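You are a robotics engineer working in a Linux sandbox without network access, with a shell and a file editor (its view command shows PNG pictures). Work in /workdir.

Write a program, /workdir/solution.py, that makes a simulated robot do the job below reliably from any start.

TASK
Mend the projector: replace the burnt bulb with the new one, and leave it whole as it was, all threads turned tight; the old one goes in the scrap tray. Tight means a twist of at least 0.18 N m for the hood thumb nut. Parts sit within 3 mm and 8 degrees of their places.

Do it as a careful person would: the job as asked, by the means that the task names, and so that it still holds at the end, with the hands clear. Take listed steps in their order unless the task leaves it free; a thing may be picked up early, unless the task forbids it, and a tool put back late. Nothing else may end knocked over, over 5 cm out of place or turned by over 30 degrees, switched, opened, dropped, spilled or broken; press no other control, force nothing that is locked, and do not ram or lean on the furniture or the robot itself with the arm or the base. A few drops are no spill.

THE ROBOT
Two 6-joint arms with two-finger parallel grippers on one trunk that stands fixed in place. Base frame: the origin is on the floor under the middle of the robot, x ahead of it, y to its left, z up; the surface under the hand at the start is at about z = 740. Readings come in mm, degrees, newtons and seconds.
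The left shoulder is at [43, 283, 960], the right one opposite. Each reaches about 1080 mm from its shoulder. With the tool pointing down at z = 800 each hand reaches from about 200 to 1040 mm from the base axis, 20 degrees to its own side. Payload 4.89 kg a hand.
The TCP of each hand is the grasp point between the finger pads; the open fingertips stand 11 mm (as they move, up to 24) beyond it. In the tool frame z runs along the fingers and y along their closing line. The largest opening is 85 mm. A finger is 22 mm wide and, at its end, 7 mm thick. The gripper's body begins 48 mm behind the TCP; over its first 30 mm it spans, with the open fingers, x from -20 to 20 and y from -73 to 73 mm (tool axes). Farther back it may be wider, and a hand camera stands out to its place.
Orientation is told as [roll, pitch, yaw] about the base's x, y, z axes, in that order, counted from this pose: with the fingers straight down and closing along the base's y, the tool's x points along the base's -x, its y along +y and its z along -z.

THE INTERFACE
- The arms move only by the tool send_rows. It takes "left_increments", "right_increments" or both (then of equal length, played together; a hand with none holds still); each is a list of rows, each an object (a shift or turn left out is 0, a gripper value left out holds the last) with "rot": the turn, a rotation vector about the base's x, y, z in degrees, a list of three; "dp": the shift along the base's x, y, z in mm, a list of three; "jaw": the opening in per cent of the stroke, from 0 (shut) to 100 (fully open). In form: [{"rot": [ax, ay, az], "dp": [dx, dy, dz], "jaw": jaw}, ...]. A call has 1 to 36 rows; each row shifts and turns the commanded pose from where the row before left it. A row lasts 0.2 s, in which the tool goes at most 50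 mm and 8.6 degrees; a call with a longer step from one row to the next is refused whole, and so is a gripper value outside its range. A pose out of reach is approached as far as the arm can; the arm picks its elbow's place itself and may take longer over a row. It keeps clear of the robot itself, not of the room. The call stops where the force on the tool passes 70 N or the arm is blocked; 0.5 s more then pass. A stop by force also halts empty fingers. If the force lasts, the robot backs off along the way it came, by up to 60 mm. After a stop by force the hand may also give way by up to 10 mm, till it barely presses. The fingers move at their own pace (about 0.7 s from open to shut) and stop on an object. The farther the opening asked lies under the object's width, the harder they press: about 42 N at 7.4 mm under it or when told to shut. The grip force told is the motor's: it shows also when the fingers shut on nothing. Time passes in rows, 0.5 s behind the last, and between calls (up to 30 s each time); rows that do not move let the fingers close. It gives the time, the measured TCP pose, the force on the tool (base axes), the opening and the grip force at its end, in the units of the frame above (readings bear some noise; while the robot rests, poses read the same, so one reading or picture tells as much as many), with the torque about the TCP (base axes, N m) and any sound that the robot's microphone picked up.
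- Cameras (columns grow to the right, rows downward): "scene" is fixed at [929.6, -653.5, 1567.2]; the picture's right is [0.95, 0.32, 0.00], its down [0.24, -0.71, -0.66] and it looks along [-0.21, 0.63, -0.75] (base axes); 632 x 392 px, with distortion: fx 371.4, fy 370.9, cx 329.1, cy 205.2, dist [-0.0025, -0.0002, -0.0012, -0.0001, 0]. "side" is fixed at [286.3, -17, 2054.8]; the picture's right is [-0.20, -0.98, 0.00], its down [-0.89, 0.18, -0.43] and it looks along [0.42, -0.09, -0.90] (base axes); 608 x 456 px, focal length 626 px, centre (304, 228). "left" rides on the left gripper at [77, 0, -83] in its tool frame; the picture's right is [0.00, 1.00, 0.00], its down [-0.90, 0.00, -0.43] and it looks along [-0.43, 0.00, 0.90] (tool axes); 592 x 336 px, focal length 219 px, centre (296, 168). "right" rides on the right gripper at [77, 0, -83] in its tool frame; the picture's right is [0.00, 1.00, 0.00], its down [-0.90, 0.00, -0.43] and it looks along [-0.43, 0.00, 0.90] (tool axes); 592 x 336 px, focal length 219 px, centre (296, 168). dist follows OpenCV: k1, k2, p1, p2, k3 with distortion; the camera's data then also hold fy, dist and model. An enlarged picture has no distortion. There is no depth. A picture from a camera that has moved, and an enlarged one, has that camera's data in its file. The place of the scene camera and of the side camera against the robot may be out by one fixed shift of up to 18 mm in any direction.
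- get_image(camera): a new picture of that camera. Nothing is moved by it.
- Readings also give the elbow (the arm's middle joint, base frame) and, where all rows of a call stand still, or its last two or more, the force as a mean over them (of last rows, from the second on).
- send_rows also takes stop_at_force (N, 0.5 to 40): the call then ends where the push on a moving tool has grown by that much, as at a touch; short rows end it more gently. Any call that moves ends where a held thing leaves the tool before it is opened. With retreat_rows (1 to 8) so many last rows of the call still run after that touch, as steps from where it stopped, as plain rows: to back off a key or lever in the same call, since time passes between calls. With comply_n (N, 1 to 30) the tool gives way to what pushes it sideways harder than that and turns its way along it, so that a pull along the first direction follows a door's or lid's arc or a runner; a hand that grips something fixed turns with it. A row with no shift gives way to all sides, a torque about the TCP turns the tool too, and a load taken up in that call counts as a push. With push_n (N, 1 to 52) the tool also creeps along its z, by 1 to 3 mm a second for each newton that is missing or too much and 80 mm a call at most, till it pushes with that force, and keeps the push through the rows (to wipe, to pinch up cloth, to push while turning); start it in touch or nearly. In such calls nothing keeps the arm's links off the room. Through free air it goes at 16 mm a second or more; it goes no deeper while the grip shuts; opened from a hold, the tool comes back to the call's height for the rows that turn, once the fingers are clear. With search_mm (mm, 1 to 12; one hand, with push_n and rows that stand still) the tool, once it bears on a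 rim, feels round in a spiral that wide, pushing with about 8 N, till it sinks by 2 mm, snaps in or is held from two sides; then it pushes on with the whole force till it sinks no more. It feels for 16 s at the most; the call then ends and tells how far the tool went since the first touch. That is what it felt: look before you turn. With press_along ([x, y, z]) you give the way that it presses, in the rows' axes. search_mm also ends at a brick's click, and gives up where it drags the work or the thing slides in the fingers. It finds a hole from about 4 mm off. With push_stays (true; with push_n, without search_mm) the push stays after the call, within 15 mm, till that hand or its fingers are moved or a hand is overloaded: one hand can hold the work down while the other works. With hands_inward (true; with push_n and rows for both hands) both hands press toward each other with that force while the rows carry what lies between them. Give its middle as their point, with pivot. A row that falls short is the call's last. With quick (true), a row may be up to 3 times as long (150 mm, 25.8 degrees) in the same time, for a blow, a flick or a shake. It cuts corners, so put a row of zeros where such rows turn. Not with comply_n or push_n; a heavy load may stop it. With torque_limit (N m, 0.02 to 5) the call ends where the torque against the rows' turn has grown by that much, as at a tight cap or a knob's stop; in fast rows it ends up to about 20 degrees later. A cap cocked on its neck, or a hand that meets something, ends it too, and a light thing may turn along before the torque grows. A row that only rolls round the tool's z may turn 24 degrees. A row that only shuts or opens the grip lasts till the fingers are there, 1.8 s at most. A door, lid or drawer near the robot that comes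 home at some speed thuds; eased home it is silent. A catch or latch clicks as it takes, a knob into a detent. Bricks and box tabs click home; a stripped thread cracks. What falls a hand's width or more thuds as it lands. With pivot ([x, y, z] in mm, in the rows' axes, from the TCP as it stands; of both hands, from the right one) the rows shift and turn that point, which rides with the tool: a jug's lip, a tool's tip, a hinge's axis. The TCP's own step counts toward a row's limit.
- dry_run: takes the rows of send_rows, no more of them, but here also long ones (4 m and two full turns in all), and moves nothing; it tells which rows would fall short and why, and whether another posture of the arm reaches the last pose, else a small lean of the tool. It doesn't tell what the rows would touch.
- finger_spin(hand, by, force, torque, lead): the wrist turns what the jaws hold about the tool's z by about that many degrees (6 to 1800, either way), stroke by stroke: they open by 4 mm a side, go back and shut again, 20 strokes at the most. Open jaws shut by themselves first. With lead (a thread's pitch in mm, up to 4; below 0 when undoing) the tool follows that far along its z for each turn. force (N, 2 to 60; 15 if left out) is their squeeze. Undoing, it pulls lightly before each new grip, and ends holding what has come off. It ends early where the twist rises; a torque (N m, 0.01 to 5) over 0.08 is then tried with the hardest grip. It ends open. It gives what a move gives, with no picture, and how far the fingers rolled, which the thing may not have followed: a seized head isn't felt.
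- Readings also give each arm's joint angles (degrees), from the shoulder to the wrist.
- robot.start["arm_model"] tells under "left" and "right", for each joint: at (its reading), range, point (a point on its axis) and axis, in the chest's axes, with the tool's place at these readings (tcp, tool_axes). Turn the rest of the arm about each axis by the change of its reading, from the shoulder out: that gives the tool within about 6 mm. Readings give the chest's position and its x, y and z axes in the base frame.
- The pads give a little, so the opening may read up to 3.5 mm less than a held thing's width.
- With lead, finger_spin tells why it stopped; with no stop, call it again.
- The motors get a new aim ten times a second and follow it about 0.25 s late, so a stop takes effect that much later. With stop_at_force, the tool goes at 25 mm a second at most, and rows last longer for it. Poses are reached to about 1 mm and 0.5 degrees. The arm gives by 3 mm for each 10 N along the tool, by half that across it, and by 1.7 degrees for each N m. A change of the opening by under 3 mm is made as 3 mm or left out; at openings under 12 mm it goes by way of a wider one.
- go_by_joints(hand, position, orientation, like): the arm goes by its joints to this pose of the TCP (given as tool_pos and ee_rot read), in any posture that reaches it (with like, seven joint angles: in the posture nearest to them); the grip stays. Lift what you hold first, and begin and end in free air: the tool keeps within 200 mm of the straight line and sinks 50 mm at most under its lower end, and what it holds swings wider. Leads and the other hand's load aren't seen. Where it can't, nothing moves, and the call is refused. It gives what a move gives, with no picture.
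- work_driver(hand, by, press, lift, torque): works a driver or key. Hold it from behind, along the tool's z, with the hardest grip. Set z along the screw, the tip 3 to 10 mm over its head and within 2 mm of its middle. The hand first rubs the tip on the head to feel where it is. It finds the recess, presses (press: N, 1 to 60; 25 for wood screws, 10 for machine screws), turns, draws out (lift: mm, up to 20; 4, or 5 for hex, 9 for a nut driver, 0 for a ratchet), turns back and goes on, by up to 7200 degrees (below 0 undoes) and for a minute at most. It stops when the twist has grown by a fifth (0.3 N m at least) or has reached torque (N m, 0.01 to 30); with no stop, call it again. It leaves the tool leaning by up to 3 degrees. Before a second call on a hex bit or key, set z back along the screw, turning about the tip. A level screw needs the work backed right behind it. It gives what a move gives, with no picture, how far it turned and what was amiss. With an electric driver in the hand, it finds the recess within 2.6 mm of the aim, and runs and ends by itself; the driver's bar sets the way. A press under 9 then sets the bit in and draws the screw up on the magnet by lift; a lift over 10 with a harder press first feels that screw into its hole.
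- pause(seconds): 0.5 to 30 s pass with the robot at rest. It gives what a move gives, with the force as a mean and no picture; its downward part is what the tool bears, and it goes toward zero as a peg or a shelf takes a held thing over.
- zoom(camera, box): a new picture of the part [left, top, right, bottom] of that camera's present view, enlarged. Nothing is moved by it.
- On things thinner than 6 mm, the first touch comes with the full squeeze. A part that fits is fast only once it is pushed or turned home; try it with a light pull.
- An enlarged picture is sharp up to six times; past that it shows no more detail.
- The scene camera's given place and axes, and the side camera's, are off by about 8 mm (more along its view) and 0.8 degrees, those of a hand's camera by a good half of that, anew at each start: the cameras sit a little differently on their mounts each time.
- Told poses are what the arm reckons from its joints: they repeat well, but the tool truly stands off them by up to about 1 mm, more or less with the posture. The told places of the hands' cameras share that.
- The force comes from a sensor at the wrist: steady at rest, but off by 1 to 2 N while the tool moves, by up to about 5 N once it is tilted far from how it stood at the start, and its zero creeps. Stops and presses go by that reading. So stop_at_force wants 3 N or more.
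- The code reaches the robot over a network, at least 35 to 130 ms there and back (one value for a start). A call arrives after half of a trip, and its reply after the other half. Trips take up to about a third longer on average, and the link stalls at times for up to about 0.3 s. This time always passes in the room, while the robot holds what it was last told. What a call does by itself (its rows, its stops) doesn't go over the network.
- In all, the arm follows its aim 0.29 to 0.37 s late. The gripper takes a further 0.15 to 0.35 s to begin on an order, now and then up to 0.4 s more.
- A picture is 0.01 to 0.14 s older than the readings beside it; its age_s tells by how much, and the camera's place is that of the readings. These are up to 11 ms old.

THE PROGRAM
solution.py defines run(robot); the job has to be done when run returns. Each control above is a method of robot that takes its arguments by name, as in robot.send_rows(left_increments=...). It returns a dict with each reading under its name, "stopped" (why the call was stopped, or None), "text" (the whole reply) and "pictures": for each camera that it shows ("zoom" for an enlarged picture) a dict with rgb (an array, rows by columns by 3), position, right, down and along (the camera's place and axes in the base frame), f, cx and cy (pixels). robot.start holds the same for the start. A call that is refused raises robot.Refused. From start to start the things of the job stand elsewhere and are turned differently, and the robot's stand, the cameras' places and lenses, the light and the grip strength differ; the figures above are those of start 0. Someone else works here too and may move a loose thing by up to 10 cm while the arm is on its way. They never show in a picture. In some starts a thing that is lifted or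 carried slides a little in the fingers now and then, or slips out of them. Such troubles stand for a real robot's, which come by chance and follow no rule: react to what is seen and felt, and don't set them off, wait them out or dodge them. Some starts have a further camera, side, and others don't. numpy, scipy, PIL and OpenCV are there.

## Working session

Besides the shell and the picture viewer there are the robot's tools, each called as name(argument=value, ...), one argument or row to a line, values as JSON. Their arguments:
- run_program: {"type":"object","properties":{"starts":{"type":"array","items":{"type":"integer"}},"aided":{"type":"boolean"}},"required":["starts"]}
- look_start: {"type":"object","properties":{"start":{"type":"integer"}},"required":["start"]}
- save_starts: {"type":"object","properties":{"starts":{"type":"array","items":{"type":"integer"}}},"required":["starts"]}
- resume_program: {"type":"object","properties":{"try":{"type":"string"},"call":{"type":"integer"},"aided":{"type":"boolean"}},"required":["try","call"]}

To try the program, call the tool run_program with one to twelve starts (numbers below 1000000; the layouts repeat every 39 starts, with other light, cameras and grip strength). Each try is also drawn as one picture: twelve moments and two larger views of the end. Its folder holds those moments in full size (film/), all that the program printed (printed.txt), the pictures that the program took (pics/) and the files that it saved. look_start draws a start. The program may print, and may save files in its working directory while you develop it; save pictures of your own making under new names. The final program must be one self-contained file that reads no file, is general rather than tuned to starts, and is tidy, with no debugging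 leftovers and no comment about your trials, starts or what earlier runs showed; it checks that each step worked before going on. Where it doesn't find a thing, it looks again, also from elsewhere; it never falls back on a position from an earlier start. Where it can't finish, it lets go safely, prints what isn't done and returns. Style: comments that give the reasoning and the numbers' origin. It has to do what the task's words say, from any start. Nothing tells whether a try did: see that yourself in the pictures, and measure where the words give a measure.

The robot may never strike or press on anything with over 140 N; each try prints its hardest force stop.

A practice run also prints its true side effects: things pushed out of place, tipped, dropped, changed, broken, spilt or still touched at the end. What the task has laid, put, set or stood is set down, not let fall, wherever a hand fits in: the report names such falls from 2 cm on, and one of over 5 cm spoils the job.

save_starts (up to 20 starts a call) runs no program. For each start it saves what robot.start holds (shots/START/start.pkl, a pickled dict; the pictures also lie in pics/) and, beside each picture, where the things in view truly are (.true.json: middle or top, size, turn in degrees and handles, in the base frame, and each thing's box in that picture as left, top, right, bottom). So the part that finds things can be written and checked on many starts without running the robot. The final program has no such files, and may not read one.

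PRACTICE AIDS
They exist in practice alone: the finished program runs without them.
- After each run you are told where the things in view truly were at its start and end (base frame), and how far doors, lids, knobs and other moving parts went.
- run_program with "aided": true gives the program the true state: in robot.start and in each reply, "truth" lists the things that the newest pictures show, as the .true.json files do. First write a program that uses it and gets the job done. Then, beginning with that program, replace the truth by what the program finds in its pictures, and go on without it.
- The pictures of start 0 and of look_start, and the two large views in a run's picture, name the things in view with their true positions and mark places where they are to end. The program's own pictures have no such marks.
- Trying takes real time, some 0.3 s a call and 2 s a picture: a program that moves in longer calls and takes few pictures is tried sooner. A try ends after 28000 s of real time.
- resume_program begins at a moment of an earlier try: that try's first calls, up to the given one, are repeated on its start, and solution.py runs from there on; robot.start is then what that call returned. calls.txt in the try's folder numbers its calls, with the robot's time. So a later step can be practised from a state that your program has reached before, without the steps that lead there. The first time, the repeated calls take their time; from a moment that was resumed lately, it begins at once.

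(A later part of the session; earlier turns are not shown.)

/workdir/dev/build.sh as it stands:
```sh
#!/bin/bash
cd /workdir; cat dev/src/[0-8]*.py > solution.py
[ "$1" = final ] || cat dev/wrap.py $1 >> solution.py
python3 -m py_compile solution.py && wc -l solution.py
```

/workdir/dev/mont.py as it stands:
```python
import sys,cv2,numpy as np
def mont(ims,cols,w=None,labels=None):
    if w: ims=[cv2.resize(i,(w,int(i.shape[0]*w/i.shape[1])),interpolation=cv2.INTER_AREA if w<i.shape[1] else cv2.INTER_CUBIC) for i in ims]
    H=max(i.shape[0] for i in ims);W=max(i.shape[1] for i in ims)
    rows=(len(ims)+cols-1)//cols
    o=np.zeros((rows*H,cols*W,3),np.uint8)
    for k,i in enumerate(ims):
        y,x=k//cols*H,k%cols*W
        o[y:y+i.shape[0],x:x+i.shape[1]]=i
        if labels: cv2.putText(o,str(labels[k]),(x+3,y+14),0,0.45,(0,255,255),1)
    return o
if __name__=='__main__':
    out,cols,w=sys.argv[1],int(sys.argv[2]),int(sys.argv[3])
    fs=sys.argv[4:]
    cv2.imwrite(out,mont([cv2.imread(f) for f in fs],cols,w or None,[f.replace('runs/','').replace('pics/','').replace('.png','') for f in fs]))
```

```bash
cd /workdir && cat dev/src/50_bench.py
```

```text
# ------------------------------------------------------------------------------
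# The bench: where things are, how they are found, and how a hand gets about.
# ------------------------------------------------------------------------------

MARGIN = 14  # kept from everything on the way: rough poses and the arm's lag come to about 8 mm
CELL = 10  # of the map of the table
IDLE_HAND = Shape(0)
IDLE_HAND.solid((-120, -90, -310), (120, 90, 25))


class Bench:
    def __init__(self, robot):
        self.arms = [Arm(robot, "left"), Arm(robot, "right")]  # later the one nearer the projector is first
        self.table = 740.0  # as the task gives it; measured once the projector is found
        self.cells = grid(np.arange(200, 1400, CELL), np.arange(-1000, 1001, CELL), [self.table])
        self.bare = self.inland = None  # per cell: mm to anything but bare wood, and to the table's edge
        self.projector = Thing("projector", projector_shape(), STUD_TIP, spins=1)
        self.leaflet = Thing("leaflet", leaflet_shape(), 297, tilts=(28.5,), spins=1)
        self.tray = Thing("scrap tray", tray_shape(), 26, spins=2)
        # Grips near the axis are for the work on the projector.  Slanting ones serve to stand a thing
        # up or lay it down; with them the fingertips stay 2 mm or more off the table either way.
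        nut_grips = [(0, 12, 8.7), (6, 12, 8), (20, 13, 7), (45, 15, 6), (90, 12, 9), (135, 5, 6), (180, 6, 3)]
        self.nuts = [Thing("thumb nut", nut_shape(), 18, 26, (0, 180, 90), 25.6, nut_grips,
                           seat=(*stud, HOOD_PLATE), lift=24) for stud in STUDS]
        self.hood = Thing("hood", hood_shape(), 115, 94, (0, 90), 36,
                          [(0, 104, 7), (7, 104, 6.5), (14, 104, 6), (45, 108, 7)],
                          spins=2, seat=HOOD_FOOT * Z, lift=STUD_TIP - HOOD_FOOT + 13)
        self.chimney = Thing("chimney", chimney_shape(), 80, 43.4, (0, 90, 180), 43.4,
                             [(0, 70, 12), (8, 70, 12), (16, 70, 12), (45, 55, 14), (60, 50, 14), (90, 45, 14),
                              (135, 25, 14), (180, 10, 12)], seat=DECK * Z, lift=80)
        bulb_grips = [(0, 48, 12), (8, 48, 12), (16, 48, 12), (30, 40, 3.5), (45, 38, 4.5), (60, 36, 6),
                      (90, 34, 9.5), (120, 34, 6), (135, 34, 4.5)]
        self.old_bulb, self.new_bulb = [
            Thing(name, bulb_shape(glass, cap), 68, 25, (90, 0), 25, bulb_grips, seat=DECK * Z, lift=24)
            for name, glass, cap in (("burnt bulb", "black", "black"), ("new bulb", "grey", "blue"))]
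        self.parts = [self.old_bulb, self.new_bulb, self.chimney, self.hood, *self.nuts]
        self.things = [self.projector, self.leaflet, self.tray, *self.parts]

    def others(self, *but):
        return [(thing.shape, thing.pose) for thing in self.things if thing.pose is not None and thing not in but]

    def seat_of(self, part):
        return self.projector.pose @ part.seat

    def seated(self, part, height=13):
        """Whether the part is on its seat, or at most `height` over it."""
        if part.pose is None or part.seat is None or self.projector.pose is None:
            return False
        off = place(part.pose) - place(self.seat_of(part))
        return norm(off[:2]) < 4 and -3 < off[2] < height and part.tilt() < 9

    # -- getting about

    def clearance(self, arm, poses, gap, but=None, carried=None):
        """The least distance of the hand (and of the carried points) from the table and the things."""
        balls = gripper_balls(gap)
        if carried is not None:
            balls = np.vstack([balls, np.c_[carried, np.zeros(len(carried))]])
        points = np.concatenate([put(poses, balls[:, :3]), arm.posture(poses)[2]], -2)
        room = points[..., 2] - self.table
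        for shape, pose in self.others(but, arm.load) + [(IDLE_HAND, o.aim) for o in self.arms if o is not arm]:
            room = np.minimum(room, shape.distance(put(inv(pose), points)))
        return (room - np.r_[balls[:, 3], 62, 62]).min(-1)

    def route(self, arm, goal):
        """Corners of the lowest free way: up, across and down.  What slips then has least far to fall."""
        carried = put(inv(arm.grip), arm.load.skin) if arm.load else None
        ends = np.array([arm.aim, goal])
        tight = self.clearance(arm, ends, arm.gap, carried=carried)
        for rise in (0, 10, 20, 35, 50, 70, 90, 120, 150, 190, 240, 300):
            level = place(ends)[:, 2].max() + rise
            corners = [arm.aim, *[arm.drawn_in(shift((level - end[2, 3]) * Z) @ end) for end in ends], goal]
            poses = np.concatenate([arm.path(a, b, 12) for a, b in zip(corners, corners[1:])])
            # Where the way begins or ends in a tight place, it need only widen from there.
            need = (tight + 0.08 * norm(place(poses)[:, None, :2] - place(ends)[:, :2], axis=-1)).min(1)
            if (arm.spare(poses) > -2).all() and (self.clearance(arm, poses, arm.gap, carried=carried)
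                                                  > need.clip(max=MARGIN) - 2).all():
                return corners[1:]
        raise Setback(f"the {self.name} hand has no free way")

    def travel(self, arm, goal):
        for corner in self.route(arm, goal):
            if norm(place(corner) - place(arm.aim)) > 1 or norm(rotation_between(arm.aim, corner)) > 1:
                arm.move(corner, 30 if arm.load else 45)

    def park(self, arm):
        """Beside the work and above everything on the table."""
        pose = shift((arm.base[0] + 330, arm.side * 560, self.table + 330)) @ DOWN
        if norm(place(pose) - place(arm.aim)) > 5:
            self.travel(arm, pose)

    def call_in(self, arm):
        """Only one hand is at work at a time."""
        for other in self.arms:
            if other is not arm:
                self.park(other)

    def awkwardness(self, arm, poses, gap, but=None, least=1.0):
        """A cost of each pose: leaning, rolled or stretched far, or near things; inf where it can't be had."""
        _, roll, _, spare = arm.posture(poses)
        lean = angle_between(axis_of(poses), -Z)
        cost = lean / 10 + abs(roll) / 90 + (25 - spare).clip(min=0) / 20
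        good = (spare > 0) & (lean < 63)
        room = np.zeros(cost.shape)
        room[good] = self.clearance(arm, poses[good], gap, but) if good.any() else 0
        return np.where(good & (room > least), cost + (MARGIN - room).clip(min=0) / 5, np.inf)

    def vantage(self, arm, point, distance, wanted, but=None):
        """Takes the hand to where it points at `point` from a distance and sees most of the wanted points."""
        self.call_in(arm)
        if not arm.load and arm.gap < 80 and self.clearance(arm, arm.aim, 85) > 3:
            arm.follow(gap=85, still=0)
        outward = turn(Z, bearing(point - arm.base))[:3, 1]
        lean, yaw, more = grid((0, 10, 20, 32, 45), np.arange(0, 360, 30), (0, 60)).T
        poses = shift(point) @ turn(outward, -lean) @ turn(Z, yaw) @ DOWN @ shift(-(distance + more[:, None]) * Z)
        eyes = place(poses @ arm.mount)[:, None]
        hidden = np.zeros((len(poses), len(wanted)), bool)
        for shape, pose in self.others(but, arm.load):
            hidden |= shape.hides(put(inv(pose), wanted), put(inv(pose), eyes))
        cost = (self.awkwardness(arm, poses, arm.gap, least=MARGIN) + 10 * hidden.mean(1) + more / 30
                + abs(arm.posture(poses)[1] - arm.posture(arm.aim)[1]) / 200)
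        if np.isinf(cost.min()):
            raise Setback(f"the {self.name} hand cannot get a view")
        self.travel(arm, poses[cost.argmin()])

    def nearest_arm(self, point):
        return min(self.arms, key=lambda arm: norm(arm.base - point))

    # -- finding things

    def lookouts(self, yaws=(0,)):
        """Poses from which the hands' cameras take in the whole table between them."""
        return [(arm, shift((arm.base[0] + ahead, arm.side * 270, self.table + 410)) @ turn(Z, arm.side * yaw) @ DOWN)
                for yaw in yaws for ahead in (620, 390) for arm in self.arms]

    def map_table(self):
        """Sets each camera's colours by the table, and maps where the table is bare."""
        bare = np.zeros(len(self.cells), np.uint8)
        for index, (arm, pose) in enumerate(self.lookouts()):
            self.travel(arm, pose)
            view = arm.view()
            if index < len(self.arms):  # from the outer lookouts, the picture's upper half is nearly all table
                arm.white = (np.median(view.rgb[20:150, 150:-150], axis=(0, 1)) / WOOD).astype("f4")
            row, column, shown = view.pixels(self.cells)
            bare |= shown & (colour_maps(view.rgb / arm.white)[0, row, column] > 0.5)
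        bare = bare.reshape(len(np.unique(self.cells[:, 0])), -1)
        bare = cv2.morphologyEx(bare, cv2.MORPH_CLOSE, np.ones((3, 3)))  # over seams and knots
        bare = cv2.morphologyEx(bare, cv2.MORPH_OPEN, np.ones((7, 7)))  # without laths and rails
        count, labels, stats, _ = cv2.connectedComponentsWithStats(bare)
        if count < 2:
            raise Setback("the table was not found")
        bare = (labels == 1 + stats[1:, cv2.CC_STAT_AREA].argmax()).astype(np.uint8)
        top = cv2.fillConvexPoly(bare.copy(), cv2.convexHull(cv2.findNonZero(bare)), 1)
        self.bare, self.inland = [CELL * cv2.distanceTransform(np.pad(mask, 1), cv2.DIST_L2, 5)[1:-1, 1:-1].ravel()
                                  for mask in (bare, top)]

    def calibrate(self, arm):
        """Calibrates a camera with bare wood behind the fingers, which lies some 150 mm ahead of the hand."""
        self.call_in(arm)
        near = abs(norm((self.cells - arm.base)[:, :2], axis=1) - 620) < 120
        spot = self.cells[np.argmax(near * self.bare.clip(max=200) - 0.05 * abs(self.cells[:, 1] - arm.base[1] / 2))]
        for yaw in bearing(spot - arm.base) + np.array([0, 50, -50]):
            self.travel(arm, shift(spot) @ turn(Z, yaw) @ shift((-150, 0, 170)) @ DOWN)
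            if arm.calibrate():
                return
        raise Setback(f"the {arm.name} camera does not make out its fingers")

    def sight(self, view, thing):
        # The chimney's glass hides nothing.
        return Sight(view, thing.shape, self.others(thing, *[self.chimney] * (thing.seat is None)))

    def inspect(self, arm, thing, reach=15, height=0):
        """Looks for a thing close to where it is believed to be, and takes over the pose found."""
        sights = [self.sight(arm.view(put(thing.pose, thing.skin), reach + 3), thing)]
        pivot = shift(thing.centre()) @ turn(Z, bearing(axis_of(thing.pose)))
        yaw = 0 if thing.round and abs(thing.tilt() - 90) > 70 else min(20, np.degrees(reach / thing.radius))
        found = locate(sights, thing.pose, pivot, (reach, reach, height, 0, 0, yaw))
        if found.edges < 0.7 and thing in self.parts:  # it may lean on something, or sit askew
            askew = locate(sights, thing.pose, pivot, (reach, reach, 8, 12 * (thing.tilt() < 20), 12, yaw))
            found = askew if askew.edges > found.edges + 0.15 else found
        if found.edges < 0.5 or found.colours < 0.5:
            return False
        thing.pose = found.pose
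        return True

    def floors(self, points, but):
        """The height of whatever is uppermost at each point of the table."""
        floor = np.full(len(points), self.table)
        for shape, pose in self.others(but, self.leaflet):
            for middle, half, _ in shape.solids * bool(axis_of(pose)[2] > 0.99):
                over = (abs(put(inv(pose), points) - middle)[:, :2] < half[:2]).all(1)
                floor[over] = np.maximum(floor[over], pose[2, 3] + middle[2] + half[2])
        return floor

    def guesses(self, view, thing):
        """Likely poses of a thing anywhere on the table in a view, the best first."""
        sight, step = self.sight(view, thing), thing.shape.step
        within = np.arange(-CELL / 2, CELL / 2, CELL / max(1, round(CELL / step)))
        points = np.vstack(self.cells[self.inland > 0][:, None] + grid(within, within, [0]))
        points[:, 2] = self.floors(points, thing) if thing in self.parts else self.table
        from_anything = cv2.distanceTransform((view.colours[0] > 0.5).astype(np.uint8), cv2.DIST_L2, 3)
        results = []
        for rest in thing.rests:
            middles = points + place(rest @ thing.middle)
            row, column, shown = view.pixels(middles)
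            shown &= from_anything[row, column] * view.project(middles)[1] / view.focal < min(0.6 * thing.radius, 20)
            shown[shown] = sight.showing(middles[shown])[2]
            turning = 0 if thing.round and abs(rest[2, 2]) > 0.9 else thing.shape.spacing()[5]
            yaws = np.arange(0, 360, turning or 360)
            values = np.c_[np.repeat(points[shown], len(yaws), 0), np.tile(yaws, shown.sum())]
            if len(values):
                results += zip(*search([sight], lambda by: shift(by[:, :3]) @ turn(Z, by[:, 3]) @ rest,
                                       values, np.array([step, step, 0, turning]), 2))
        return [pose for pose, score in sorted(results, key=lambda result: -result[1])[:3] if score > 0.75]

    def spot(self, arm, view, thing):
        """Tries the guesses that a view gives, each in an enlarged picture."""
        for thing.pose in self.guesses(view, thing):
            if self.inspect(arm, thing, 2 * thing.shape.step):
                return
        thing.pose = None

    def seek(self, *things):
        """Finds the things whose place is not known: near where one was lost, then all over the table."""
        stations = self.lookouts((0, 90, -90))
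        if things[0].lost_at is not None:
            above = shift((*things[0].lost_at[:2], self.table + 300))
            arm = self.nearest_arm(things[0].lost_at)
            stations = [(arm, arm.drawn_in(above @ turn(Z, yaw) @ DOWN)) for yaw in (0, 100, -100)] + stations
        for arm, pose in stations:
            if all(thing.pose is not None for thing in things):
                return
            if abs(pose[1, 3]) < 260 or min(abs(other.aim[1, 3]) for other in self.arms) < 260:
                self.call_in(arm)
            self.travel(arm, pose)
            if not arm.load and arm.gap < 80:
                arm.follow(gap=85)
            view = arm.view()
            for thing in things:
                if thing.pose is None:
                    self.spot(arm, view, thing)
        missing = [thing.name for thing in things if thing.pose is None and thing is not self.leaflet]
        if missing:
            raise Setback("not found: " + ", ".join(missing))

    def lose(self, thing):
        thing.lost_at, thing.pose = thing.centre(), None
        return Setback(f"the {thing.name} is not where it was")

    def gauge(self):
        """Fixes the projector's pose by its two studs, or the nuts on them; what sits on it goes along."""
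        arm, body = self.arms[0], self.projector
        riders = [(part, inv(body.pose) @ part.pose) for part in self.parts if self.seated(part)]

        def carry_riders():
            for part, pose in riders:
                part.pose = body.pose @ pose

        def look_from_above():
            tips = put(body.pose, np.c_[STUDS, [STUD_TIP + 8] * 2])
            self.vantage(arm, tips.mean(0), 70, tips)

        look_from_above()
        if not self.inspect(arm, body):
            former, body.pose = body.pose, None
            for part, _ in riders:
                part.pose = None
            try:
                self.seek(body)
            finally:
                body.pose = former if body.pose is None else body.pose
                carry_riders()
            raise Setback("the projector is not where it was")
        carry_riders()
        ends = []
        for nut in self.nuts:
            shape, pose = (nut.shape, nut.pose) if self.seated(nut) else (stud_shape(), self.seat_of(nut))
            sights = [Sight(arm.view(put(pose, shape.edges[:, :3]), 10), shape)]
            found = locate(sights, pose, shift(place(pose)), (5, 5, 0, 0, 0, 0))
            if found.edges < 0.5 or found.colours < 0.4:
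                raise Setback("a stud was not made out")
            ends.append(place(found.pose)[:2])
        if abs(norm(ends[1] - ends[0]) - norm(STUDS[1] - STUDS[0])) > 1.5:
            raise Setback("the studs were not made out well")
        body.pose = (shift((*np.mean(ends, 0), self.table))
                     @ turn(Z, bearing(ends[1] - ends[0]) - bearing(STUDS[1] - STUDS[0])))
        carry_riders()

    def survey(self):
        self.map_table()
        for arm in self.arms:
            self.calibrate(arm)
        self.seek(self.projector, self.leaflet, self.tray)
        self.arms.sort(key=lambda arm: norm(arm.base - self.projector.centre()))
        for part in self.parts:
            part.pose = None if part is self.new_bulb else self.seat_of(part)
        self.seek(self.new_bulb)
        # The hood's size in a close picture tells its height, and so the table's.
        self.vantage(self.arms[0], self.hood.centre() + 60 * Z, 70, np.array([nut.centre() + 10 * Z for nut in self.nuts]))
        if not self.inspect(self.arms[0], self.hood, height=16):
            raise Setback("the hood was not made out")
        rise = self.hood.pose[2, 3] - HOOD_FOOT - self.table
        self.table += rise
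        self.cells[:, 2] = self.table
        for thing in self.things:
            if thing.pose is not None:
                thing.pose = self.seat_of(thing) if thing is self.hood else shift(rise * Z) @ thing.pose
        self.gauge()
```

```bash
cd /workdir && cat dev/src/60_hands.py dev/src/70_job.py
```

```text
# ------------------------------------------------------------------------------
# Taking a part up and setting it down.
# ------------------------------------------------------------------------------

HOVER = 20  # a part is carried this high over the table
TOUCH = 3.5  # N; the force reading is off by up to 2 N while the tool moves


class Hands(Bench):
    @staticmethod
    def standoff(part):
        """The step back along the fingers from which the camera sees the part above the fingertips."""
        return shift(-(46 + 0.35 * part.radius) * Z)

    def grip_cost(self, arm, part, poses, lift):
        """The cost of hand poses at a part, with the way there and the lift from there."""
        gap, back = part.width + PLAY, self.standoff(part)
        cost = self.awkwardness(arm, poses, gap, part)
        for nearby in (poses @ back, poses @ shift(place(back) / 3), shift(lift * Z) @ poses):
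            good = np.isfinite(cost)
            cost[good] += 0.2 * self.awkwardness(arm, nearby[good], gap, part) if good.any() else 0
        return cost

    def lift_for(self, part):
        return part.lift if self.seated(part) else HOVER

    def plan(self, part, targets, mounting=False):
        """The easiest (arm, grip, target) that brings the part to one of the targets in one go, or None."""
        grips, plans = part.grips, []
        if mounting or self.seated(part):
            grips = grips[angle_between(axis_of(grips), -Z) < 17]
        holders = [arm for arm in self.arms if arm.load is part]
        for arm in holders or self.arms[:1 if mounting or self.seated(part) else 2]:
            own = arm.grip[None] if holders else grips
            ends = targets @ own[:, None]
            own = own[((arm.spare(ends) > 0) & (axis_of(ends)[..., 2] < -0.45)).any(1)]
            if len(own):
                first = np.zeros(1) if holders else self.grip_cost(arm, part, part.pose @ own, self.lift_for(part))
                best = np.argsort(first)[:24]
                cost = first[best, None] + self.grip_cost(arm, part, targets @ own[best, None],
                                                          part.lift if mounting else HOVER)
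                grip, target = np.unravel_index(cost.argmin(), cost.shape)
                plans.append((cost.min(), arm, own[best[grip]], targets[target]))
        plans = [plan for plan in plans if np.isfinite(plan[0])]
        return min(plans, key=lambda plan: plan[0])[1:] if plans else None

    def take(self, arm, part, grip):
        """Looks at the part, grips it, frees it and lifts it."""
        if arm.load is part:
            return
        back = self.standoff(part)
        self.call_in(arm)
        self.travel(arm, part.pose @ grip @ back)
        arm.follow(gap=part.width + PLAY)
        if not self.inspect(arm, part):
            raise self.lose(part)
        goal, centre = part.pose @ grip, part.centre()
        if arm.spare(np.array([goal, goal @ back])).min() < -2 or self.clearance(arm, goal, arm.gap, part) < 0:
            raise Setback(f"the {part.name} needs another grip")
        arm.move(goal @ back, still=0)
        if arm.move(goal, 5, stop_at_force=5):
            arm.rise(1)
        # It may have been moved even now, so it is looked at once more between the open fingers.
        if (norm(place(arm.pose) - place(goal)) > 3 or not self.inspect(arm, part, 4)
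                or norm(part.centre() - centre) > 2.5):
            arm.move(goal @ back, 15)
            raise Setback(f"the {part.name} is not between the fingers")
        lift = self.lift_for(part)
        top = arm.aim[2, 3] + lift
        self.free(arm, part, grip)
        if arm.rise(top - arm.aim[2, 3], 5, stop_at_force=15):
            arm.rise(-lift, 3, stop_at_force=20)
            self.release(arm)
            raise Setback(f"the {part.name} is caught")
        self.measure_grip(arm)

    def free(self, arm, part, grip):
        """Takes hold of a part that lies between the open fingers."""
        self.shut(arm, part)
        arm.load, arm.grip = part, inv(part.pose) @ arm.pose

    def shut(self, arm, part):
        arm.follow(gap=part.width - SQUEEZE)
        if not -4 < arm.gap - part.width < 2.5:  # the pads give by up to 3.5 mm
            self.back_off(arm, part)
            raise Setback(f"the fingers did not close on the {part.name}")

    def back_off(self, arm, part):
        arm.follow(gap=part.width + PLAY)
        arm.move(arm.drawn_in(arm.aim @ self.standoff(part)), 12)

    def release(self, arm):
        part, arm.load = arm.load, None
        self.back_off(arm, part)

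    def measure_grip(self, arm):
        """Sees how the part sits in the fingers: between flat pads it can slide, and tip about their line."""
        part = arm.load
        sights = [Sight(arm.view(put(part.pose, part.skin), 10), part.shape)]
        pads = arm.pose @ shift((fingertip(part.width) - 8) * Z)
        slid = locate(sights, part.pose, pads, (6, 1.4, 9, 0, 0, 0))
        tipped = locate(sights, part.pose, pads, (9, 1.4, 12, 1, 20, 1), keep=5)
        found = tipped if tipped.edges > slid.edges + 0.06 else slid
        if found.edges > 0.5:
            part.pose, arm.grip = found.pose, inv(found.pose) @ arm.pose

    def carry(self, arm, target, height):
        """Brings the held part over the target, and lines it up by how it then sits in the fingers."""
        self.travel(arm, shift(height * Z) @ target @ arm.grip)
        self.measure_grip(arm)
        poses = shift(np.outer((0, height), Z)) @ target @ arm.grip
        if arm.spare(poses).min() < -2:
            raise Setback(f"the {arm.load.name} has slid too far in the fingers")
        arm.move(poses[1])

    @staticmethod
    def lower(arm, target, slow):
        """Lowers the held part till it touches, gently over the last `slow` mm; gives its height over the target."""
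        if (arm.load.pose[2, 3] < target[2, 3] + slow + 2
                or not arm.move(shift(slow * Z) @ target @ arm.grip, 4, stop_at_force=TOUCH + 1)):
            arm.move(shift(-5 * Z) @ target @ arm.grip, 1.2, stop_at_force=TOUCH)
        return arm.load.pose[2, 3] - target[2, 3]

    def set_down(self, arm, target, height=HOVER):
        part = arm.load
        self.carry(arm, target, height)
        if self.lower(arm, target, 8) > 7:
            arm.rise(height)
            raise Setback(f"the {part.name} came down on something")
        self.release(arm)
        part.pose = target
        if not self.inspect(arm, part):
            raise self.lose(part)

    def free_spots(self, part, arms):
        """A few places on bare wood, clear of things and of the edge, that these arms reach well; nearest first."""
        good = (self.bare > 0.7 * part.radius + 20) & (self.inland > part.radius + 110)
        for arm in arms:
            good &= abs(norm((self.cells - arm.base)[:, :2], axis=1) - 610) < 170
        for shape, pose in self.others(part):
            good &= shape.distance(put(inv(pose), self.cells + 20 * Z)) > part.radius + 75
        spots = self.cells[good]
        for _ in range(6):
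            if len(spots):
                spot = spots[norm(spots - part.centre(), axis=1).argmin()]
                spots = spots[norm(spots - spot, axis=1) > 70]
                yield spot

    def set_aside(self, part, also=None):
        """Stands a part on the table for the working arm (and the arm `also`), or gets it a step nearer to that.

        A grip at 45 degrees to the axis allows a quarter turn.  What cannot be stood up at once is laid
        with its top towards the working arm, from where it can be; or at least brought closer.
        """
        spots = list(self.free_spots(part, {self.arms[0], also or self.arms[0]}))
        for rest in sorted(part.rests, key=lambda rest: -rest[2, 2]):
            for spot in spots:
                yaws = around(30 if abs(rest[2, 2]) < 0.5 else 180, 15) + bearing(self.arms[0].base - spot)
                plan = self.plan(part, shift(spot) @ turn(Z, yaws) @ rest)
                if plan:
                    arm, grip, target = plan
                    self.take(arm, part, grip)
                    return self.set_down(arm, target)
        raise Setback(f"no hand can get at the {part.name}")


# ------------------------------------------------------------------------------
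# The repair.
# ------------------------------------------------------------------------------

PITCH, THREAD = 1.0, 7.0  # a nut rises 1 mm a turn and lies loose on its stud 7 mm over the hood
TIGHT = 0.27  # N m: half as much again as the 0.18 asked, and short of where the pads slip on the nut
PRESS = 52  # N: push fits go home under 45 N at most


class Repair(Hands):
    def __init__(self, robot):
        super().__init__(robot)
        self.finished = set()  # parts seen and felt to be where they are to end

    def lose(self, thing):
        self.finished.discard(thing)
        return super().lose(thing)

    # -- thumb nuts

    def room_to_spin(self, arm, nut, way):
        """How far the hand can turn about the nut, anticlockwise from above (way 1) or clockwise (-1)."""
        angles = way * np.arange(10, 330, 4)
        poses = about(place(nut.pose), turn(Z, angles)) @ arm.aim
        good = (arm.spare(shift(3 * Z) @ poses) > 0) & (self.clearance(arm, poses, nut.width + PLAY, nut) > -1)
        count = np.cumprod(good).sum()
        return angles[count - 1] if count else 0

    def fresh_grip(self, arm, nut, grip, way):
        """Opens, centres on the nut, winds the wrist back and shuts; gives the open hand's force and twist."""
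        yaw = bearing((arm.aim @ inv(grip))[:3, 0])
        arm.move(shift(place(nut.pose)) @ turn(Z, yaw) @ grip, gap=nut.width + PLAY, still=0)
        arm.spin(place(nut.pose), self.room_to_spin(arm, nut, -way))
        unloaded = arm.force[2], arm.torque[2]
        self.shut(arm, nut)
        return unloaded

    def stroke(self, arm, nut, way, **options):
        """Turns the gripped nut as far as the wrist goes, following its thread; gives the turns made."""
        degrees, height = self.room_to_spin(arm, nut, way), self.height(nut)
        rise = np.clip(height + PITCH * degrees / 360, 0, THREAD) - height
        arm.spin(place(nut.pose), degrees, rise, **options)
        nut.pose = shift(rise * Z) @ nut.pose
        return max(abs(degrees), 30) / 360

    def height(self, part):
        return part.pose[2, 3] - self.seat_of(part)[2, 3]

    def unscrew(self, arm, nut, grip):
        turns = 0
        while turns < 2.5 * THREAD / PITCH:
            weight, _ = self.fresh_grip(arm, nut, grip, 1)
            turns += self.stroke(arm, nut, 1, still=0)
            if self.height(nut) > THREAD - 2.5:
                # Pulled up by 3 mm, a nut that is still on its thread holds the hand back with 6 N or more.
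                held = inv(nut.pose) @ arm.pose
                arm.rise(3)
                if arm.force[2] > weight - 3.5:
                    arm.load, arm.grip = nut, held
                    return
                arm.rise(-3, still=0)
        self.back_off(arm, nut)
        raise Setback("a thumb nut does not come off")

    def screw_on(self, arm, nut, grip):
        """Runs the nut down its stud, on whose tip it has been set, and tightens it; True if it got tight."""
        arm.load, nut.pose = None, shift(THREAD * Z) @ self.seat_of(nut)
        turns, zero, twist = 0, 0.0, 0.0
        while turns < 1.8 * THREAD / PITCH:
            # A light push makes the thread catch in the first turn.
            turns += self.stroke(arm, nut, -1, pace=11.5, torque_limit=0.2, **({"push_n": 4} if turns < 1 else {}))
            if "torque" in arm.stopped:
                break
            _, zero = self.fresh_grip(arm, nut, grip, -1)
        else:
            return False
        # Only a reading at rest can be trusted, so the last of the turn is made in small steps.
        for _ in range(60):
            if not self.room_to_spin(arm, nut, -1):
                _, zero = self.fresh_grip(arm, nut, grip, -1)
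            arm.spin(place(nut.pose), -2)
            twist = max(twist, arm.torque[2] - zero)
            if twist > TIGHT:
                break
        print(f"A thumb nut is turned to {twist:.2f} N m.")
        return twist > 0.22  # the 0.18 asked, and the reading's noise

    # -- bulbs

    def pull_out(self, arm):
        """Pulls the held bulb out of the socket's catch, about 3 N harder with each step."""
        start, weight = arm.pose, arm.force[2]
        for _ in range(18):
            arm.rise(1.5)
            risen = arm.pose[2, 3] - start[2, 3]
            if "pop" in arm.heard or risen > 3 and arm.force[2] > weight - 3:
                return
            if risen > 4:
                break
        arm.move(start, 3)
        self.release(arm)
        raise Setback("the bulb does not come out")

    def press_home(self, arm):
        """Presses the held bulb down, about 4 N harder with each step; True once it is heard to snap in."""
        start, weight, snapped = arm.aim, arm.force[2], False
        while not snapped and arm.force[2] - weight < PRESS and start[2, 3] - arm.pose[2, 3] < 12:
            arm.rise(-2)
            snapped = "snap" in arm.heard or "click" in arm.heard
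        arm.move(shift((arm.pose[2, 3] - start[2, 3] - 0.5) * Z) @ start, 3)
        return snapped

    def free(self, arm, part, grip):
        seated = self.seated(part)
        if seated and part in self.nuts:
            return self.unscrew(arm, part, grip)
        super().free(arm, part, grip)
        if seated and part in (self.old_bulb, self.new_bulb):
            self.pull_out(arm)

    def look_at_tray(self, arm):
        self.vantage(arm, self.tray.centre(), 130, put(self.tray.pose, self.tray.shape.edges[::6, :3]), self.tray)
        if not self.inspect(arm, self.tray, 20):
            self.lose(self.tray)
            self.seek(self.tray)

    def in_tray(self):
        inside = put(inv(self.tray.pose) @ self.old_bulb.pose, self.old_bulb.skin)
        return (abs(inside).max(0) < (65, 55, TRAY_FLOOR + 32)).all()

    def scrap(self, bulb):
        """Lays the burnt bulb in the tray, by way of the table where one grip or one arm won't do."""
        def plan():
            return self.plan(bulb, self.tray.pose @ shift(TRAY_FLOOR * Z) @ bulb.spins @ bulb.rests[0])

        if not self.in_tray():
            choice = plan()
            if not choice:
                return self.set_aside(bulb, also=self.nearest_arm(self.tray.centre()))
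            arm, grip, _ = choice
            self.take(arm, bulb, grip)
            self.look_at_tray(arm)
            choice = plan()
            if not choice:
                raise Setback("the tray needs another grip")
            self.call_in(arm)
            self.set_down(arm, choice[2], 40)
            if not self.inspect(arm, self.tray):
                self.look_at_tray(arm)
        if self.in_tray():
            self.finished.add(bulb)

    # -- putting it together

    def insert(self, arm, target):
        """Lowers the held part onto its seat; where it lands on a rim instead, tries a little to each side."""
        part = arm.load
        for offset in [0 * X, 0 * X, *(1.6 * turn(Z, np.arange(0, 360, 90))[:, :3, 0])]:
            arm.move(shift(offset + self.height(part) * Z) @ target @ arm.grip)
            # Rims and stud tips stop a part 9 mm or more over its seat, a nut 12 mm.
            if self.lower(arm, shift(offset) @ target, 18) < (THREAD + 2.7 if part in self.nuts else 4):
                return
            arm.rise(6)
            self.measure_grip(arm)
        arm.rise(part.lift - self.height(part))
        raise Setback(f"the {part.name} does not go onto its seat")

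    def check_seated(self, arm, part):
        """Looks at a part from where the hand is; the task allows it 3 mm and 8 degrees."""
        if not self.inspect(arm, part, 6, height=10):
            raise self.lose(part)
        if norm(place(part.pose) - place(self.seat_of(part))) > 2.6 or part.tilt() > 6:
            self.finished.discard(part)
            raise Setback(f"the {part.name} does not sit right")
        part.pose = shift(-self.height(part) * Z) @ part.pose

    def mount(self, part):
        def plan():
            return self.plan(part, self.seat_of(part) @ part.spins, mounting=True)

        if any(arm.load for arm in self.arms) or not plan():
            return self.set_aside(part)
        self.gauge()
        beneath = self.parts[self.parts.index(part) - 1]
        if beneath is not self.old_bulb:
            self.check_seated(self.arms[0], beneath)
        choice = plan()
        if not choice:
            raise Setback(f"the {part.name}'s seat is out of reach")
        arm, grip, target = choice
        self.take(arm, part, grip)
        self.carry(arm, target, part.lift)
        if part in self.nuts:  # wound back first, so that the first stroke is a long one
            back = self.room_to_spin(arm, part, 1)
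            arm.spin(place(target), back)
            target = target @ turn(Z, back)
        self.insert(arm, target)
        fast = (self.screw_on(arm, part, grip) if part in self.nuts
                else self.press_home(arm) if part is self.new_bulb else True)
        arm.load = None
        self.back_off(arm, part)
        self.check_seated(arm, part)
        if not fast:
            raise Setback(f"the {part.name} is not fast")
        self.finished.add(part)

    def advance(self):
        """Makes the next move, chosen from where things now are, so that a mishap needs no plan of its own."""
        if self.bare is None:
            return self.survey()
        lost = [thing for thing in (self.tray, *self.parts) if thing.pose is None]
        if lost:
            return self.seek(*lost)
        part = next(part for part in self.parts if part not in self.finished)
        for outer in self.parts[:self.parts.index(part):-1]:
            aloft = put(outer.pose, outer.skin)[:, 2].min() > self.table + 8
            if any(arm.load is outer for arm in self.arms) or aloft and not (part in self.nuts and self.seated(outer)):
                self.finished.discard(outer)
                return self.set_aside(outer)
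        return self.scrap(part) if part is self.old_bulb else self.mount(part)

    def work(self):
        setbacks = 0
        for _ in range(50):  # about 15 moves when all goes well
            try:
                if len(self.finished) == len(self.parts):
                    return
                self.advance()
                setbacks = 0
            except (Setback, self.arms[0].robot.Refused) as trouble:
                print(f"Setback: {trouble}.")
                setbacks += 1
                if setbacks == 6:
                    return

    def withdraw(self):
        """Puts down whatever is still held and takes both hands clear."""
        for arm in sorted(self.arms, key=lambda arm: abs(arm.aim[1, 3])):
            try:
                if arm.load:
                    self.set_aside(arm.load)
            except (Setback, arm.robot.Refused) as trouble:
                print(f"Setback: {trouble}.")
            try:
                if arm.load:
                    arm.rise(self.table - arm.aim[2, 3], 3, stop_at_force=TOUCH + 1)
                    self.release(arm)
                self.park(arm)
            except (Setback, arm.robot.Refused) as trouble:
                print(f"The {arm.name} hand stays where it is: {trouble}.")


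def run(robot):
    repair = Repair(robot)
    repair.work()
    repair.withdraw()
    left = [part.name for part in repair.parts if part not in repair.finished]
    print("Not done, not in its final place: " + ", ".join(left) + "." if left else "The projector is mended.")
```

```bash
cd /workdir && dev/build.sh && cat dev/lib.py
```

```text
1602 solution.py
import glob,pickle,sys,time
sys.path.insert(0,'/workdir/dev')
from mont import mont
for _f in sorted(glob.glob('/workdir/dev/src/[0-8]*.py')): exec(compile(open(_f).read(),_f,'exec'))
np.set_printoptions(precision=2,suppress=True,linewidth=170)
def hand_of(d):
    T=np.eye(4);T[:3,:3]=d['R'];T[:3,3]=d['p'];return T
def told_of(d):
    c=d['c'];T=np.eye(4);T[:3,:3]=Rotation.from_matrix(np.c_[c['right'],c['down'],c['along']]).as_matrix();T[:3,3]=c['position']
    return inv(hand_of(d))@T
def draw(s,pose,im=None,col=(0,255,0),spots=True,k=1):
    v=s.view
    if im is None: im=cv2.resize(np.ascontiguousarray((v.rgb[...,::-1]-2).clip(0,255).astype('u1')),None,fx=k,fy=k,interpolation=cv2.INTER_CUBIC)
    P,T,f=s.outline(pose); f=f&s.showing(P)[2]
    for u in v.project(P[f])[0]: cv2.circle(im,tuple(int(a) for a in np.round(((u+.5)*k-.5)*8)),7,col,-1,cv2.LINE_AA,3)
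    if spots and len(s.shape.spots):
        S=s.shape.spots[:,:3]; r,c,sh=s.showing(put(pose,S)); sh&=~s.shape.hides(S,put(inv(pose),s.eye))
        val=v.colours[s.shape.spots[:,3].astype(int),r,c]
        for a,b,w in zip(r[sh],c[sh],val[sh]): cv2.drawMarker(im,(int(b*k),int(a*k)),(255,255,0) if w>.5 else (0,0,255),0,4)
    return im
def dpose(a,b):
    d=inv(a)@b; return np.r_[place(d),rotation_between(np.eye(4),d)]
```

run_program(
  starts=[2,5],
  aided=true,
)

```text
start 2: the program ran to its end; ended at 286 s after 149 calls; force stops 0; side effects: pj nut2 is still touched; picture: runs/011_start2/film.png
truly, at the start (base frame, mm): lamp hood middle [830.0, 152.0, 830.0], turned -90.0 degrees; new bulb middle [670.0, 15.0, 752.0], turned 66.0 degrees; hood thumb nut middle [854.0, 206.0, 876.0], turned -90.0 degrees; hood thumb nut middle [806.0, 98.0, 876.0], turned -90.0 degrees; scrap tray top [858.0, -272.0, 744.0], turned -61.0 degrees; scrap tray middle [858.0, -272.0, 754.0], turned -61.0 degrees
truly, at the end (base frame, mm): lamp hood middle [830.0, 152.0, 831.0], turned -90.0 degrees; new bulb middle [670.0, 15.0, 752.0], turned 66.0 degrees; hood thumb nut middle [830.0, 331.0, 749.0], turned 38.0 degrees; hood thumb nut middle [806.0, 98.0, 900.0], turned 20.0 degrees; scrap tray top [858.0, -272.0, 744.0], turned -61.0 degrees; projector body middle [830.0, 90.0, 809.0], turned -90.0 degrees; leaflet middle [1092.0, -7.0, 873.0], turned -94.0 degrees; scrap tray middle [858.0, -272.0, 754.0], turned -61.0 degrees
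~~~^^^^^^^^^^^^^
  File "solution.py", line 1571, in g
    try: r=f(self,*a,**k)
           ~^^^^^^^^^^^^^
  File "solution.py", line 1226, in set_down
    self.carry(arm, target, height)
    ~~~~~~~~~~^^^^^^^^^^^^^^^^^^^^^
  File "solution.py", line 1209, in carry
    self.travel(arm, shift(height * Z) @ target @ arm.grip)
    ~~~~~~~~~~~^^^^^^^^^^^^^^^^^^^^^^^^^^^^^^^^^^^^^^^^^^^^
  File "solution.py", line 872, in travel
    for corner in self.route(arm, goal):
                  ~~~~~~~~~~^^^^^^^^^^^
  File "solution.py", line 869, in route
    raise Setback(f"the {self.name} hand has no free way")
                         ^^^^^^^^^
AttributeError: 'Repair' object has no attribute 'name'

start 5: the program ran to its end; ended at 208 s after 126 calls; force stops 0; side effects: pj nut1 is still touched; picture: runs/011_start5/film.png
truly, at the start (base frame, mm): lamp hood middle [830.0, 102.0, 830.0], turned -90.0 degrees; new bulb middle [693.0, 38.0, 752.0], turned -135.0 degrees; hood thumb nut middle [854.0, 156.0, 876.0], turned -90.0 degrees; hood thumb nut middle [806.0, 48.0, 876.0], turned -90.0 degrees; scrap tray top [836.0, -230.0, 744.0], turned -118.0 degrees; projector body middle [830.0, 40.0, 809.0], turned -90.0 degrees
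truly, at the end (base frame, mm): lamp hood middle [830.0, 102.0, 830.0], turned -90.0 degrees; new bulb middle [693.0, 38.0, 752.0], turned -135.0 degrees; hood thumb nut middle [854.0, 156.0, 899.0], turned 26.0 degrees; hood thumb nut middle [806.0, 48.0, 876.0], turned -90.0 degrees; scrap tray top [836.0, -230.0, 744.0], turned -118.0 degrees; projector body middle [830.0, 40.0, 809.0], turned -90.0 degrees; leaflet middle [1071.0, 49.0, 873.0], turned -93.0 degrees; scrap tray middle [836.0, -230.0, 754.0], turned -118.0 degrees
~~~^^^^^^^^^^^^^
  File "solution.py", line 1571, in g
    try: r=f(self,*a,**k)
           ~^^^^^^^^^^^^^
  File "solution.py", line 1226, in set_down
    self.carry(arm, target, height)
    ~~~~~~~~~~^^^^^^^^^^^^^^^^^^^^^
  File "solution.py", line 1209, in carry
    self.travel(arm, shift(height * Z) @ target @ arm.grip)
    ~~~~~~~~~~~^^^^^^^^^^^^^^^^^^^^^^^^^^^^^^^^^^^^^^^^^^^^
  File "solution.py", line 872, in travel
    for corner in self.route(arm, goal):
                  ~~~~~~~~~~^^^^^^^^^^^
  File "solution.py", line 869, in route
    raise Setback(f"the {self.name} hand has no free way")
                         ^^^^^^^^^
AttributeError: 'Repair' object has no attribute 'name'
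```

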